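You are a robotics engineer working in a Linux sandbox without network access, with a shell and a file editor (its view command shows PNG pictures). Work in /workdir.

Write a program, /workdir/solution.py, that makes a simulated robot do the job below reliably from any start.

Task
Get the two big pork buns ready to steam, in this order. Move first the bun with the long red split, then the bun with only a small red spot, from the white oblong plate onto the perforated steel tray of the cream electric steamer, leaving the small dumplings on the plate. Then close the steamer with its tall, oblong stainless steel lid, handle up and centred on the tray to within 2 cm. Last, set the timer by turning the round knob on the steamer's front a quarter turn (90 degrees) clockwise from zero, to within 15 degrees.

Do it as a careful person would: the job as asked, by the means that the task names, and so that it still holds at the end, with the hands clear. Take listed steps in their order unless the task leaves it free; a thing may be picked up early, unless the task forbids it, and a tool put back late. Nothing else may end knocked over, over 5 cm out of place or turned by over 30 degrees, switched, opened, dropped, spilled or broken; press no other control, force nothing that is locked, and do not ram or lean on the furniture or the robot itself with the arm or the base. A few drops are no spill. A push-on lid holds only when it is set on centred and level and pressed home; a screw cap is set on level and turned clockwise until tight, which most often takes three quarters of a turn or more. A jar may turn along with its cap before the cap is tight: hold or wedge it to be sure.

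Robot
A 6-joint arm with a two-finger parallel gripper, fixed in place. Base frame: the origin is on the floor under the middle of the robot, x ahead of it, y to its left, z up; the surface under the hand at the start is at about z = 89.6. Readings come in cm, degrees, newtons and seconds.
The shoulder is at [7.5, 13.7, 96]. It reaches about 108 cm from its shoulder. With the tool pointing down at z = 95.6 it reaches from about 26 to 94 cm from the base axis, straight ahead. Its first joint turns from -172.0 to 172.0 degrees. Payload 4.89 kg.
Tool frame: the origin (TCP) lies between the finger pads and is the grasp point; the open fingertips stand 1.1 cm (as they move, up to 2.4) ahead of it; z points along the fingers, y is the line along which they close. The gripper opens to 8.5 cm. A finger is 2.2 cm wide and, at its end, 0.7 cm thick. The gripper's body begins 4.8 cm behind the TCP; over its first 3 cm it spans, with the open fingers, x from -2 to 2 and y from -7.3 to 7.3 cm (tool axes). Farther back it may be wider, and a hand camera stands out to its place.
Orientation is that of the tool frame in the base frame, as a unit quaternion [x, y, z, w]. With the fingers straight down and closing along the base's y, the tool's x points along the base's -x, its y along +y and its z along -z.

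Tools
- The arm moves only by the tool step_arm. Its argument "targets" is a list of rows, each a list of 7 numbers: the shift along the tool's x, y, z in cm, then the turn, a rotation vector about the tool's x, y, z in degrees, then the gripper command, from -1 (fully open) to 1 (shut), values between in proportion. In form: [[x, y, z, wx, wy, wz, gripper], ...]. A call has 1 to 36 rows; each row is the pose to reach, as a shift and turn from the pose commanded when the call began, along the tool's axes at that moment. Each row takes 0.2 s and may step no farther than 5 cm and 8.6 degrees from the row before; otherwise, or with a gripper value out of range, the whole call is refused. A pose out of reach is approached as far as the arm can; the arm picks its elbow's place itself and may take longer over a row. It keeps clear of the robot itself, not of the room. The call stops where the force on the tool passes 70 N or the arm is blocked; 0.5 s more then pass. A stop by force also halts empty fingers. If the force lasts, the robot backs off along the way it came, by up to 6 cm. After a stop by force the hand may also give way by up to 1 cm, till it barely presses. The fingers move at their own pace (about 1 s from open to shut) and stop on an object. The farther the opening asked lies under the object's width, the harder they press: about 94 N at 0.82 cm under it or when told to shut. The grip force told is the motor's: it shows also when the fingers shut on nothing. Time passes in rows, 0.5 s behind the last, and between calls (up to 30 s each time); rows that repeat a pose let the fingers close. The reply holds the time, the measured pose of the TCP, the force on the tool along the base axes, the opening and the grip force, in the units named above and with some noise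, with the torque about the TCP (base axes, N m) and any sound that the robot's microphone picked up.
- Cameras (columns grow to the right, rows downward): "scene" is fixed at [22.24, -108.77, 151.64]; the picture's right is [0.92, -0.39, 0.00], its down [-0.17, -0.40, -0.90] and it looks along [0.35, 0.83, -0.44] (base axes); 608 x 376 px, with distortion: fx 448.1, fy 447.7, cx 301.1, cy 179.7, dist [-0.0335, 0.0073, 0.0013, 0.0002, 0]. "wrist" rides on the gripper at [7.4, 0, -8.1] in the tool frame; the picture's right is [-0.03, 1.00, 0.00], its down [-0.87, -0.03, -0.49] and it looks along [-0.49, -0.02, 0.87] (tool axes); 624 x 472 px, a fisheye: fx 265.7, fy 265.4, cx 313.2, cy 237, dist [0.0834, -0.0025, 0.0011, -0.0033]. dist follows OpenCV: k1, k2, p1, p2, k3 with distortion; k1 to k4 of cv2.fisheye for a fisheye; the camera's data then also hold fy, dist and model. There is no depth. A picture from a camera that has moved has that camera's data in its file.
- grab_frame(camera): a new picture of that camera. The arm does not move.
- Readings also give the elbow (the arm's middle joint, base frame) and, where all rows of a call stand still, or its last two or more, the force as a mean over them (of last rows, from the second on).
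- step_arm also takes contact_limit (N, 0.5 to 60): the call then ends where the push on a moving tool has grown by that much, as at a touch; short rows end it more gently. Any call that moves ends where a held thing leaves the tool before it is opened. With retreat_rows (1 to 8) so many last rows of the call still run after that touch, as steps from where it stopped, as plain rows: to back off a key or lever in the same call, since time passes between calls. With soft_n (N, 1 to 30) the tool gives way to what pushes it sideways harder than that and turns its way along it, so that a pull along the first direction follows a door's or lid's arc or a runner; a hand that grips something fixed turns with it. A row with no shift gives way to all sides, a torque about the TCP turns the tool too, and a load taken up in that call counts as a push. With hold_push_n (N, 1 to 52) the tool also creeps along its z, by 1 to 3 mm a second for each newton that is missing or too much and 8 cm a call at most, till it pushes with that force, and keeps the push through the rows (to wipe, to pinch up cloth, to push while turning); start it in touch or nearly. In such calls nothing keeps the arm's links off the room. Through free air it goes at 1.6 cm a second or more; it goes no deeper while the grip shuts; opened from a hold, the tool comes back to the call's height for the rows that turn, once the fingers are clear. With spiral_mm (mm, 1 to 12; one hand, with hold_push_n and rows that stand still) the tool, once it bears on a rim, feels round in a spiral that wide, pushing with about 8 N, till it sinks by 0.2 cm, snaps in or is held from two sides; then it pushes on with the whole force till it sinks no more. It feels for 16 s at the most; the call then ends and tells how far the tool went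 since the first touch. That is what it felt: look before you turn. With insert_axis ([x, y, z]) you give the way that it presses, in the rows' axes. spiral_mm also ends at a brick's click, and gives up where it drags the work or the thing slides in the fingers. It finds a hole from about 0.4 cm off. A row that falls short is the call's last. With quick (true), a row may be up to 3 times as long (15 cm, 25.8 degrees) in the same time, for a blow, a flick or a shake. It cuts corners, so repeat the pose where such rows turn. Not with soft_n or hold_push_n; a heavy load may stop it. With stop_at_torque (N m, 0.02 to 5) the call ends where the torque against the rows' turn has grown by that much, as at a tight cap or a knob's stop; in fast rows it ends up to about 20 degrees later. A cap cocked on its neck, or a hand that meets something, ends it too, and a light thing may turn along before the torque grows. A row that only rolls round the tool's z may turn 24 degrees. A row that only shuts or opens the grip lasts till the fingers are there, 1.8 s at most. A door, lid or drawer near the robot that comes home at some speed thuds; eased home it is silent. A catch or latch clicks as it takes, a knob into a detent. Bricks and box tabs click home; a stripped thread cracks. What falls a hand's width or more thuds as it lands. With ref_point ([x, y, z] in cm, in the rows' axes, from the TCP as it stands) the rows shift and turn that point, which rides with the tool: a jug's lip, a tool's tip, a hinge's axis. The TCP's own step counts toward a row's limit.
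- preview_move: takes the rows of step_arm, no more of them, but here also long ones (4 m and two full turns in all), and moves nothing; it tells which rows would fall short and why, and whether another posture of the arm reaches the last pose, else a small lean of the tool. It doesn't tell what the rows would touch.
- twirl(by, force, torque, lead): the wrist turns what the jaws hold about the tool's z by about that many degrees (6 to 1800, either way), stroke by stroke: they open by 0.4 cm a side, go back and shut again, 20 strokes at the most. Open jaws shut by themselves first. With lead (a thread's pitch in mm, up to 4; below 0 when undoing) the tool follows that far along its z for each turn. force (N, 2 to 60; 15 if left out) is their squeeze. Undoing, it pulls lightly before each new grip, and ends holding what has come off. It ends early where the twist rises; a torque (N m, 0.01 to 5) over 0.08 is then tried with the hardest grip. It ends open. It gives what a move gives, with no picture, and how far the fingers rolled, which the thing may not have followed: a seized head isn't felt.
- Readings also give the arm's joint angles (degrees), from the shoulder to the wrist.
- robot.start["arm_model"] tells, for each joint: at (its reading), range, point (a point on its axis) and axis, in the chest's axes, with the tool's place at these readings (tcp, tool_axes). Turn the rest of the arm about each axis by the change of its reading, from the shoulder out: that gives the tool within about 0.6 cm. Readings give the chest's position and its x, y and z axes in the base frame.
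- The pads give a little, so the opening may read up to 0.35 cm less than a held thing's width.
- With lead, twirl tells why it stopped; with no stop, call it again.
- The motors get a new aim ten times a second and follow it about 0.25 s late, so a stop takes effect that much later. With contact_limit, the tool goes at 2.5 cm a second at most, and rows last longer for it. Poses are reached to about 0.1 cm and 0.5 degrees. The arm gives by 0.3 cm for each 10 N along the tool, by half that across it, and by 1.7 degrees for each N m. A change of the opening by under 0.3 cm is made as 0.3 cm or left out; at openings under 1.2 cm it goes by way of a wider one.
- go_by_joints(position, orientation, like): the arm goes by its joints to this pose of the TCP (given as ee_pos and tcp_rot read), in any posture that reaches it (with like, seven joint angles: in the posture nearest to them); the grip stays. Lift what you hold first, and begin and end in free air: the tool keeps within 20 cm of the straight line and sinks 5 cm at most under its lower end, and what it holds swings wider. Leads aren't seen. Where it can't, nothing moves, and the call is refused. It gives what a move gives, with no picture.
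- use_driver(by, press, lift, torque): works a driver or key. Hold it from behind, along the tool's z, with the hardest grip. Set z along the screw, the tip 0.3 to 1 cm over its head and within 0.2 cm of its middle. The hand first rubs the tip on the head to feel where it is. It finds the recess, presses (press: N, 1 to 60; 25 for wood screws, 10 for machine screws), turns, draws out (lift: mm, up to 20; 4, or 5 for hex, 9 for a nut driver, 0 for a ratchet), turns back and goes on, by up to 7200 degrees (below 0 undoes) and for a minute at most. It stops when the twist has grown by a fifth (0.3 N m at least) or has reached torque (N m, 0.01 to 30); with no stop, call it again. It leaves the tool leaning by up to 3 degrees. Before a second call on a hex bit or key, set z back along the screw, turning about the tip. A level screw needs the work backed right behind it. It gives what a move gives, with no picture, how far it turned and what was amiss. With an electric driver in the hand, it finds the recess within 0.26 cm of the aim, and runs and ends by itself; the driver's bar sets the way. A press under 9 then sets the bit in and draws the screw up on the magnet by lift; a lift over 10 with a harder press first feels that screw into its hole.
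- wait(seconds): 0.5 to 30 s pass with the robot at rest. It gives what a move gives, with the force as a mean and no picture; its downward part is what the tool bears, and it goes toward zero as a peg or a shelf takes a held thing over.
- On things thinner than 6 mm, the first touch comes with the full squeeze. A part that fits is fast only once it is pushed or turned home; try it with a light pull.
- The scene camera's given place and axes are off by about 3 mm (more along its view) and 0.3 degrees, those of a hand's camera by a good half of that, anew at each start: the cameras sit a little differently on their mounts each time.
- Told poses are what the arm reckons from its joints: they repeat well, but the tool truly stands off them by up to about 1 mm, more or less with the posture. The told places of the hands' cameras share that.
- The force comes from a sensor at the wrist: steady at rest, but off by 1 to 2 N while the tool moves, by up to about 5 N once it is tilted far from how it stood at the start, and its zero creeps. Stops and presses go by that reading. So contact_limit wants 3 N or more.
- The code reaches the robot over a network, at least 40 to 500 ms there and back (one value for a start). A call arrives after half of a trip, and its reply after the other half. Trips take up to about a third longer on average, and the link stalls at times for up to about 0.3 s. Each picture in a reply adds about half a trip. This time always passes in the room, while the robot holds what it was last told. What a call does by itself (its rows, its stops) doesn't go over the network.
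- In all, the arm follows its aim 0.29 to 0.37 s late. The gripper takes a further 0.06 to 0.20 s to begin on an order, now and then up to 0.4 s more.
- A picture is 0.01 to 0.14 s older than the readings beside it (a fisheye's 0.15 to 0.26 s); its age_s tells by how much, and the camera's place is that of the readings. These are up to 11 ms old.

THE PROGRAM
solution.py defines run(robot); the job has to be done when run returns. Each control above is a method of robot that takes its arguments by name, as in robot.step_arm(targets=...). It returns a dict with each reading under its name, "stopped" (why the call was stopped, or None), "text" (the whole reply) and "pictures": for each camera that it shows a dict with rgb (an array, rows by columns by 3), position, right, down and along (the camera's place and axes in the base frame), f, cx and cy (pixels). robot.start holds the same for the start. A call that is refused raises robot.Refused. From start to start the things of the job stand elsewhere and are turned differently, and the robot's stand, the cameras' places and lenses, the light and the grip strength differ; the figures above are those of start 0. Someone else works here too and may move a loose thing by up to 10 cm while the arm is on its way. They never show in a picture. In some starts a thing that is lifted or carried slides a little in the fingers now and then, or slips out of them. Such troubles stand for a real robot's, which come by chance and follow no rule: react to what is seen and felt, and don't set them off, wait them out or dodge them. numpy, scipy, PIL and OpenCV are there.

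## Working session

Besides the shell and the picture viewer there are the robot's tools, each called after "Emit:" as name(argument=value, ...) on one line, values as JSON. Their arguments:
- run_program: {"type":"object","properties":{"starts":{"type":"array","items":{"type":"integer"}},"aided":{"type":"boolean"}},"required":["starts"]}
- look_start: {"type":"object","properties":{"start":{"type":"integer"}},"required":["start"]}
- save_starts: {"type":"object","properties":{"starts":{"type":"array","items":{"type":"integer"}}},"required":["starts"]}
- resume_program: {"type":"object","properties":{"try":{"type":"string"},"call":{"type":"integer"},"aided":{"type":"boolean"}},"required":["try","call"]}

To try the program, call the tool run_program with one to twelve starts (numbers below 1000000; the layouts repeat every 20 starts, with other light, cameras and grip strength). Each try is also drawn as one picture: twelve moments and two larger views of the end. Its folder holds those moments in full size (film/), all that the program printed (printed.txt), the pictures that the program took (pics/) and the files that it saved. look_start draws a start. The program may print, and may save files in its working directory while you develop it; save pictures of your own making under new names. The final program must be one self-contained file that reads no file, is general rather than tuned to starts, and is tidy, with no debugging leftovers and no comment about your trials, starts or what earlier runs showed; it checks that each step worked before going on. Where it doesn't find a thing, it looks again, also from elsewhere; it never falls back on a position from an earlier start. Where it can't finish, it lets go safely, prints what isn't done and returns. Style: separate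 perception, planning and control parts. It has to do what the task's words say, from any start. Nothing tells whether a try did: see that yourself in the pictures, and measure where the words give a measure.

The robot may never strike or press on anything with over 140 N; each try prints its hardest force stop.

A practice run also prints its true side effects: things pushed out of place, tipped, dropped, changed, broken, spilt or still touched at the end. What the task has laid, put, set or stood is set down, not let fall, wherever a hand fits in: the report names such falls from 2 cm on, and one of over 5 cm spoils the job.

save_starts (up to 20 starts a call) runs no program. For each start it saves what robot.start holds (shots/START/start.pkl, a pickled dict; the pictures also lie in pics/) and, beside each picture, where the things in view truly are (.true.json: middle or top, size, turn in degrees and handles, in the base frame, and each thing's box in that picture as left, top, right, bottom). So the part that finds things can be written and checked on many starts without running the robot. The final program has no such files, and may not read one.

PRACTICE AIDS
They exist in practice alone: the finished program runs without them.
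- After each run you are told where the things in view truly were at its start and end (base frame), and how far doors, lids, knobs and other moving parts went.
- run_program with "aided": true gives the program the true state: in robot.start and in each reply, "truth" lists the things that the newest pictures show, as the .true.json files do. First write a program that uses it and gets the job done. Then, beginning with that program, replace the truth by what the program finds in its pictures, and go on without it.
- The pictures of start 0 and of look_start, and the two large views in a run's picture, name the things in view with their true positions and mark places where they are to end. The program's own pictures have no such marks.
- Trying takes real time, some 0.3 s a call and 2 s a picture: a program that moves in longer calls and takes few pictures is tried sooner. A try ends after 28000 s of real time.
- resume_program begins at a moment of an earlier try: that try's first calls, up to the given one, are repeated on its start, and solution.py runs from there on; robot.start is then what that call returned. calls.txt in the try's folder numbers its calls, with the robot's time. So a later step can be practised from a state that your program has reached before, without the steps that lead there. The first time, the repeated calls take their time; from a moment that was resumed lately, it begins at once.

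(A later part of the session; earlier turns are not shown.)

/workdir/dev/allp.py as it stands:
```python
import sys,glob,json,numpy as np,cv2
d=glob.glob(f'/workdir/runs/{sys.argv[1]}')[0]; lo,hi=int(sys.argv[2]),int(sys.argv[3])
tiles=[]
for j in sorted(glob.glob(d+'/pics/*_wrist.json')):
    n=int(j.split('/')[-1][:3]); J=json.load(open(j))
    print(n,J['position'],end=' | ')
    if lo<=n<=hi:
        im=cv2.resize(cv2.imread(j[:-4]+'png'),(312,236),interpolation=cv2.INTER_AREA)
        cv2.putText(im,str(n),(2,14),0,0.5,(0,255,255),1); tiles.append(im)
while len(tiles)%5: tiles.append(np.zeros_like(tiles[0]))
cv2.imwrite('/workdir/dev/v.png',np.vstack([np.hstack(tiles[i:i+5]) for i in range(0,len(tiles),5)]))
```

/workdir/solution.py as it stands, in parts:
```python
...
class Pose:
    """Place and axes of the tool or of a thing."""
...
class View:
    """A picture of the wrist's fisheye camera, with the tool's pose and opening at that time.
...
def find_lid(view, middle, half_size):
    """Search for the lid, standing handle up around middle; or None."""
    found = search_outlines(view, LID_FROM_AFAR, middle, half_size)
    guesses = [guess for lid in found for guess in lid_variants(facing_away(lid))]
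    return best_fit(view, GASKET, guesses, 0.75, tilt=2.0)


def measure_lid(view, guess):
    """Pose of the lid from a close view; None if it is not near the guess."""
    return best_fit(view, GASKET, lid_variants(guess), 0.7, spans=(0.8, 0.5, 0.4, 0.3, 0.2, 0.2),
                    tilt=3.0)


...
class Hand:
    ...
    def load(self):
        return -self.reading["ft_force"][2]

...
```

View /workdir/dev/v2.png

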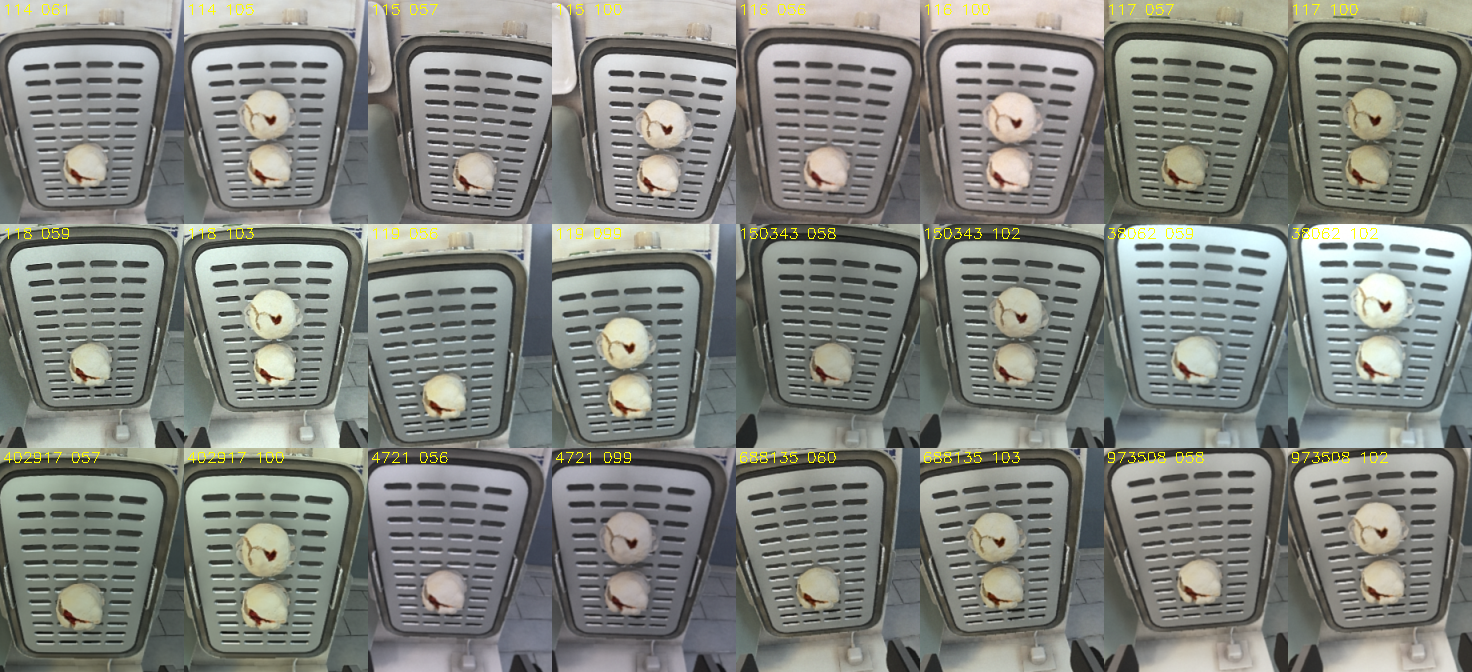

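View /workdir/runs/017_start150343/film.png

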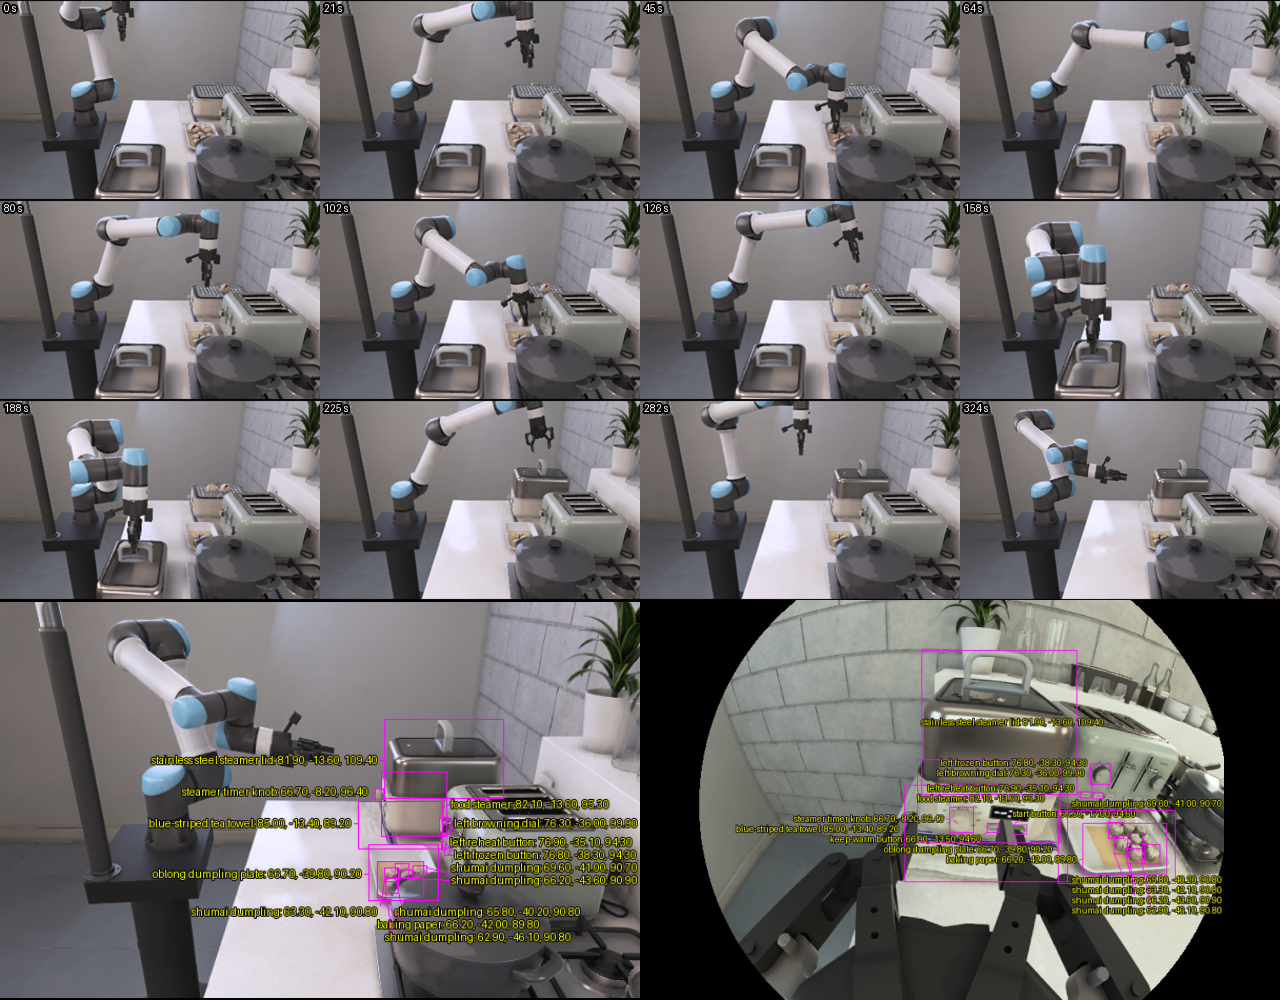

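```bash
cd /workdir && sed -n 108,200p runs/017_start150343/calls.txt | tr '\n' ';'; echo; cat runs/017_start150343/printed.txt; ls runs/017_start150343/film; python3 dev/allp.py 017_start150343 106 197 >/dev/null
```

```text
108 178.4 s wait;109 178.6 s grab_frame;110 180.7 s step_arm;111 183.6 s step_arm;112 184.8 s wait;113 184.9 s grab_frame;114 187.8 s step_arm;115 189.1 s step_arm;116 190.4 s step_arm;117 192.0 s step_arm;118 195.1 s step_arm;119 202.4 s step_arm;120 203.6 s wait;121 203.7 s grab_frame;122 208.0 s step_arm;123 209.2 s wait;124 209.4 s grab_frame;125 213.2 s step_arm;126 214.4 s wait;127 214.6 s grab_frame;128 216.7 s step_arm;129 219.8 s step_arm;130 221.9 s step_arm;131 224.0 s step_arm;132 225.4 s step_arm;133 227.1 s step_arm;134 228.3 s wait;135 228.5 s grab_frame;136 230.1 s step_arm;137 231.3 s wait;138 231.5 s grab_frame;139 233.3 s step_arm;140 234.5 s wait;141 234.7 s grab_frame;142 236.6 s step_arm;143 239.5 s step_arm;144 240.7 s wait;145 240.8 s grab_frame;146 247.1 s step_arm;147 248.6 s step_arm;148 249.9 s step_arm;149 251.5 s step_arm;150 253.4 s step_arm;151 255.7 s step_arm;152 256.9 s wait;153 257.1 s grab_frame;154 260.9 s step_arm;155 262.1 s wait;156 262.3 s grab_frame;157 264.5 s step_arm;158 267.4 s step_arm;159 269.4 s step_arm;160 271.3 s step_arm;161 272.8 s step_arm;162 274.4 s step_arm;163 275.6 s wait;164 275.8 s grab_frame;165 279.6 s step_arm;166 281.5 s step_arm;167 285.3 s go_by_joints;168 292.9 s step_arm;169 294.1 s wait;170 294.3 s grab_frame;171 296.9 s step_arm;172 299.4 s step_arm;173 305.5 s step_arm;174 307.1 s step_arm;175 312.2 s step_arm;176 314.7 s step_arm;177 316.8 s step_arm;178 319.2 s step_arm;179 320.4 s wait;180 320.6 s grab_frame;181 323.6 s step_arm;
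Done: move the bun with the long split onto the tray
Done: move the bun with the small spot onto the tray
Done: close the steamer
Done: set the timer
00_0s.png
01_21s.png
02_45s.png
03_64s.png
04_80s.png
05_102s.png
06_126s.png
07_158s.png
08_188s.png
09_225s.png
10_282s.png
11_324s.png
```

View /workdir/dev/v.png

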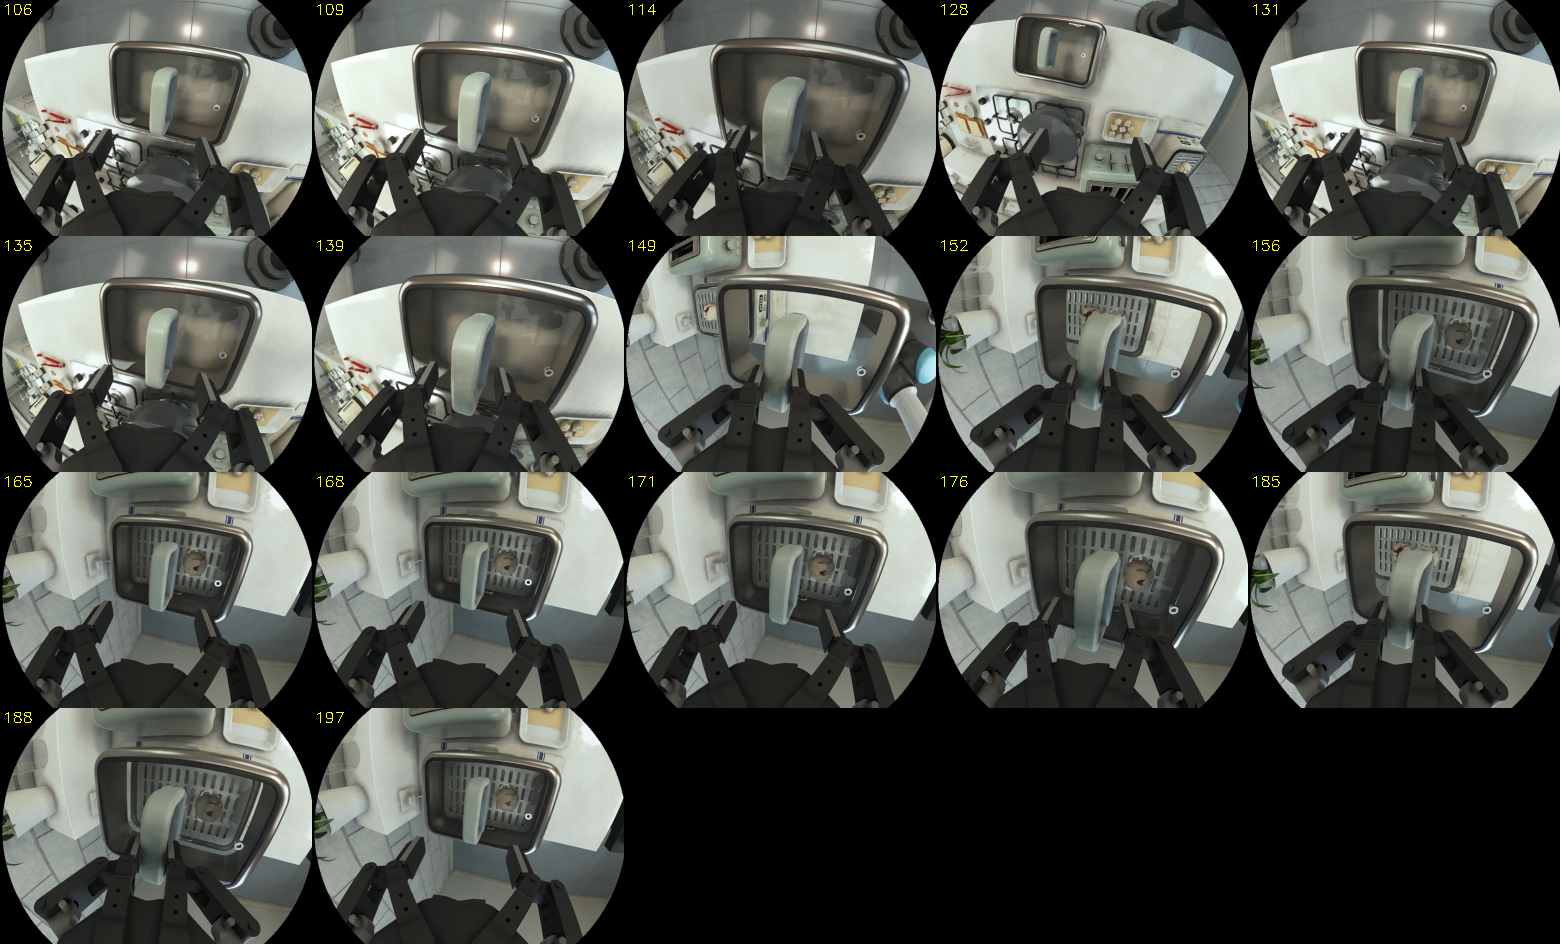

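```bash
cd /workdir && sed -n 84,108p runs/017_start150343/calls.txt | tr '\n' ';'; echo; cat > dev/m1.py <<'E'
import sys,json,glob,numpy as np,cv2
sys.dont_write_bytecode=True
sys.path.insert(0,'/workdir')
from solution import *
d='/workdir/runs/017_start150343/pics/'
def pic(n):
    J=json.load(open(d+f'{n:03d}_wrist.json')); J['rgb']=cv2.imread(d+f'{n:03d}_wrist.png')[...,::-1]; return J
def view(n):
    J=pic(n)
    C=np.array([J[k] for k in('right','down','along')]).T
    M=np.array([[-0.03,1,0],[-0.87,-0.03,-0.49],[-0.49,-0.02,0.87]]).T
    R=Rotation.from_matrix(C@M.T).as_matrix()
    return View(J,Pose(np.array(J['position'])-R@[7.4,0,-8.1],R),8.5)
for n,mid in((106,[36.7,-71,89.1]),(131,[36.7,-71,89.1]),(165,[82.2,-13.6,100.8]),(168,[82.2,-13.6,100.8]),(197,[82.2,-13.6,100.8])):
    v=view(n); l=find_lid(v,np.array(mid),12); l=measure_lid(v,l)
    print(n,l.place.round(2),round(l.yaw,1),round(l.tilt,1),l.axes[:2,2].round(3))
E
python3 dev/m1.py; python3 - <<'E'
import cv2,numpy as np
d='/workdir/runs/017_start150343/film/'
a=[cv2.imread(d+f) for f in('09_225s.png','10_282s.png')]
h,w=a[0].shape[:2]
cv2.imwrite('/workdir/dev/v.png',np.hstack([cv2.resize(x[int(h*.2):int(h*.75),int(w*.5):int(w*.85)],None,fx=2.5,fy=2.5) for x in a]))
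E
```

```text
84 141.5 s grab_frame;85 143.4 s step_arm;86 144.6 s wait;87 144.8 s grab_frame;88 146.8 s step_arm;89 149.7 s step_arm;90 150.9 s wait;91 151.1 s grab_frame;92 153.7 s step_arm;93 155.0 s step_arm;94 156.3 s step_arm;95 157.9 s step_arm;96 160.1 s step_arm;97 162.3 s step_arm;98 164.2 s step_arm;99 165.7 s step_arm;100 167.9 s step_arm;101 169.6 s step_arm;102 170.8 s wait;103 171.0 s grab_frame;104 174.1 s step_arm;105 175.2 s wait;106 175.4 s grab_frame;107 177.3 s step_arm;108 178.4 s wait;
106 [ 36.59 -71.04  88.91] -97.2 0.6 [0.01  0.004]
131 [ 36.99 -68.76  88.93] -99.5 0.6 [0.01  0.004]
165 [ 81.63 -13.52 100.96] -5.7 1.1 [ 0.018 -0.004]
168 [ 81.6  -13.51 100.96] -5.7 1.3 [ 0.022 -0.004]
197 [ 82.12 -13.64 100.63] -5.6 0.5 [-0.009  0.002]
```

View /workdir/dev/v.png

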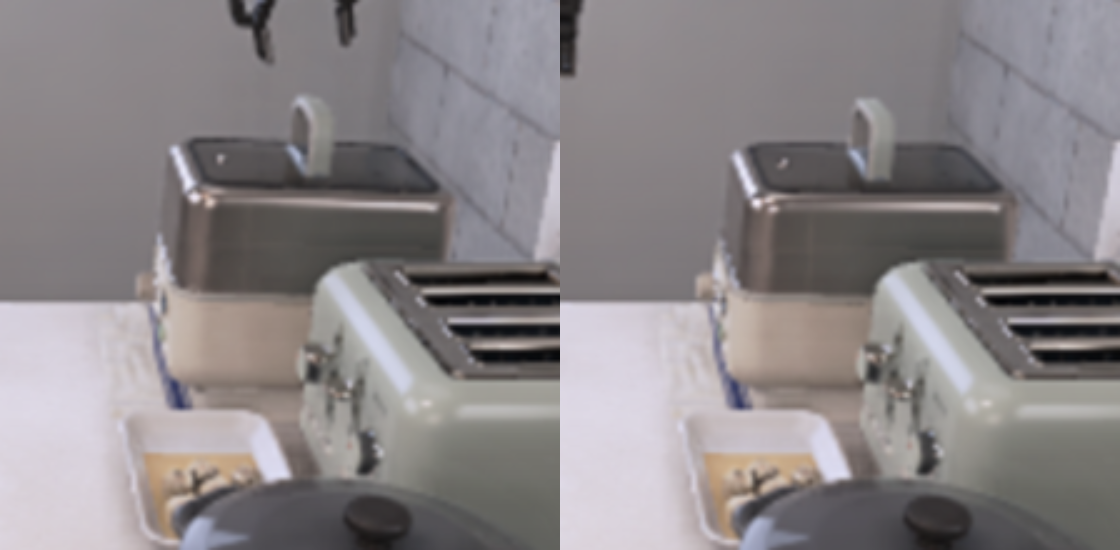

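```bash
cd /workdir && cp solution.py dev/final_v15.py && md5sum solution.py && cat > solution.py <<'E'
def run(robot):
    print(robot.start["text"][:900])
E
```

```text
0fd747e0bd69f4912e8f45302c935be2  solution.py
```

Emit:
resume_program(try="017_start150343", call=95)

```text
start 150343: the program ran to its end; ended at 158 s after 0 calls; force stops 0; side effects: steamer lid is still touched; picture: runs/018_start150343/film.png
truly, at the start (base frame, cm): split pork bun middle [63.9, -34.7, 91.4]; steaming tray top [82.3, -13.6, 101.8], turned 84.0 degrees; round pork bun middle [69.7, -35.5, 91.2]; stainless steel steamer lid middle [36.7, -71.0, 97.7], turned -7.0 degrees; steamer timer knob middle [66.9, -8.2, 96.4], turned to 0.0 degrees (shut 0.0, open 270.0)
truly, at the end (base frame, cm): split pork bun middle [84.9, -14.0, 103.4]; steaming tray top [82.3, -13.6, 101.8], turned 84.0 degrees; round pork bun middle [77.4, -13.2, 103.3]; stainless steel steamer lid middle [36.7, -70.9, 99.2], turned -7.0 degrees; steamer timer knob middle [66.9, -8.2, 96.4], turned to 0.0 degrees (shut 0.0, open 270.0); dutch oven lid middle [68.1, -72.4, 104.8], turned -58.0 degrees; dutch oven middle [68.1, -72.4, 98.2], turned -58.0 degrees; shumai dumpling middle [62.9, -46.1, 90.8]; shumai dumpling middle [65.6, -47.3, 90.8]; shumai dumpling middle [63.3, -42.1, 90.8]; shumai dumpling middle [68.8, -47.5, 90.9]; shumai dumpling middle [66.2, -43.6, 90.9]; right browning dial middle [75.4, -52.4, 99.9], turned to 48.0 degrees (shut 0.0, open 240.0); baking paper middle [66.2, -42.0, 89.8], its own corners [[61.5, -33.9, 90.0], [60.5, -49.2, 90.2], [71.0, -50.2, 89.9], [72.1, -34.6, 89.7]], 100% lying open
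truly, parts that move: steamer timer knob turns from 0 (shut) to 270 (open) degrees: 0 at the start, 0 to 0 on the way, 0 at the end; keep-warm button slides from 0 (shut) to 2 (open) mm: -0 at the start, -0 to -0 on the way, -0 at the end; start button slides from 0 (shut) to 2 (open) mm: -0 at the start, -0 to -0 on the way, -0 at the end; left browning dial turns from 0 (shut) to 240 (open) degrees: 48 at the start, 48 to 48 on the way, 48 at the end; left toaster lever slides from 0 (shut) to 64 (open) mm: -0 at the start, -0 to -0 on the way, -0 at the end; left reheat button slides from 0 (shut) to 2 (open) mm: -0 at the start, -0 to -0 on the way, -0 at the end; left frozen button slides from 0 (shut) to 2 (open) mm: -0 at the start, -0 to -0 on the way, -0 at the end; left stop button slides from 0 (shut) to 2 (open) mm: -0 at the start, -0 to -0 on the way, -0 at the end
time: 157.9
ee_pos: [36.84, -71.01, 106.9]
tcp_rot: [0.063, 0.99, -0.122, -0.009]
ft_force: [-0.2, 0.1, -8.2]
moment: [-0.07, -0.04, -0.01]
grip_width: 2.28
finger_force: 20.7
joint angles: [-74.8, 31.8, 0.0, 64.0, 108.9, 95.4, -68.1]
elbow: [12.6, -21.38, 132.1]
joints allow a turn about the tool's z of: [240.0, -100.0]
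chest position: [-0.0, -0.03, 96.01]
chest axes: [[1.0, 0.0, -0.0001], [0.0, 1.0, 0.0002], [0.0001, -0.0002, 1.0]]
```

Emit:
resume_program(try="017_start150343", call=96)

```text
start 150343: the program ran to its end; ended at 160 s after 0 calls; force stops 0; side effects: none; picture: runs/019_start150343/film.png
truly, at the start (base frame, cm): split pork bun middle [63.9, -34.7, 91.4]; steaming tray top [82.3, -13.6, 101.8], turned 84.0 degrees; round pork bun middle [69.7, -35.5, 91.2]; stainless steel steamer lid middle [36.7, -71.0, 97.7], turned -7.0 degrees; steamer timer knob middle [66.9, -8.2, 96.4], turned to 0.0 degrees (shut 0.0, open 270.0)
truly, at the end (base frame, cm): split pork bun middle [84.9, -14.0, 103.4]; steaming tray top [82.3, -13.6, 101.8], turned 84.0 degrees; round pork bun middle [77.4, -13.2, 103.3]; stainless steel steamer lid middle [37.1, -68.7, 97.7], turned -10.0 degrees; steamer timer knob middle [66.9, -8.2, 96.4], turned to 0.0 degrees (shut 0.0, open 270.0); dutch oven lid middle [68.1, -72.4, 104.8], turned -58.0 degrees; dutch oven middle [68.1, -72.4, 98.2], turned -58.0 degrees
truly, parts that move: steamer timer knob turns from 0 (shut) to 270 (open) degrees: 0 at the start, 0 to 0 on the way, 0 at the end; right browning dial turns from 0 (shut) to 240 (open) degrees: 48 at the start, 48 to 48 on the way, 48 at the end
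time: 160.1
ee_pos: [36.78, -71.02, 118.67]
tcp_rot: [0.063, 0.991, -0.122, -0.007]
ft_force: [-0.8, 0.4, -0.5]
moment: [-0.1, -0.11, 0.0]
grip_width: 0.0
finger_force: 17.3
joint angles: [-74.9, 32.9, 0.0, 44.9, 90.9, 95.3, -68.2]
elbow: [12.7, -22.08, 131.7]
joints allow a turn about the tool's z of: [240.0, -100.0]
chest position: [-0.01, -0.01, 96.01]
chest axes: [[1.0, 0.0, 0.0], [0.0, 1.0, 0.0], [0.0, 0.0, 1.0]]
stopped in row 7: the held thing left the tool; the commanded pose is now the measured one
```

```bash
cd /workdir && cp dev/final_v15.py solution.py && md5sum solution.py
```

```text
0fd747e0bd69f4912e8f45302c935be2  solution.py
```

```bash
cd /workdir; md5sum solution.py
```

```text
0fd747e0bd69f4912e8f45302c935be2  solution.py
```

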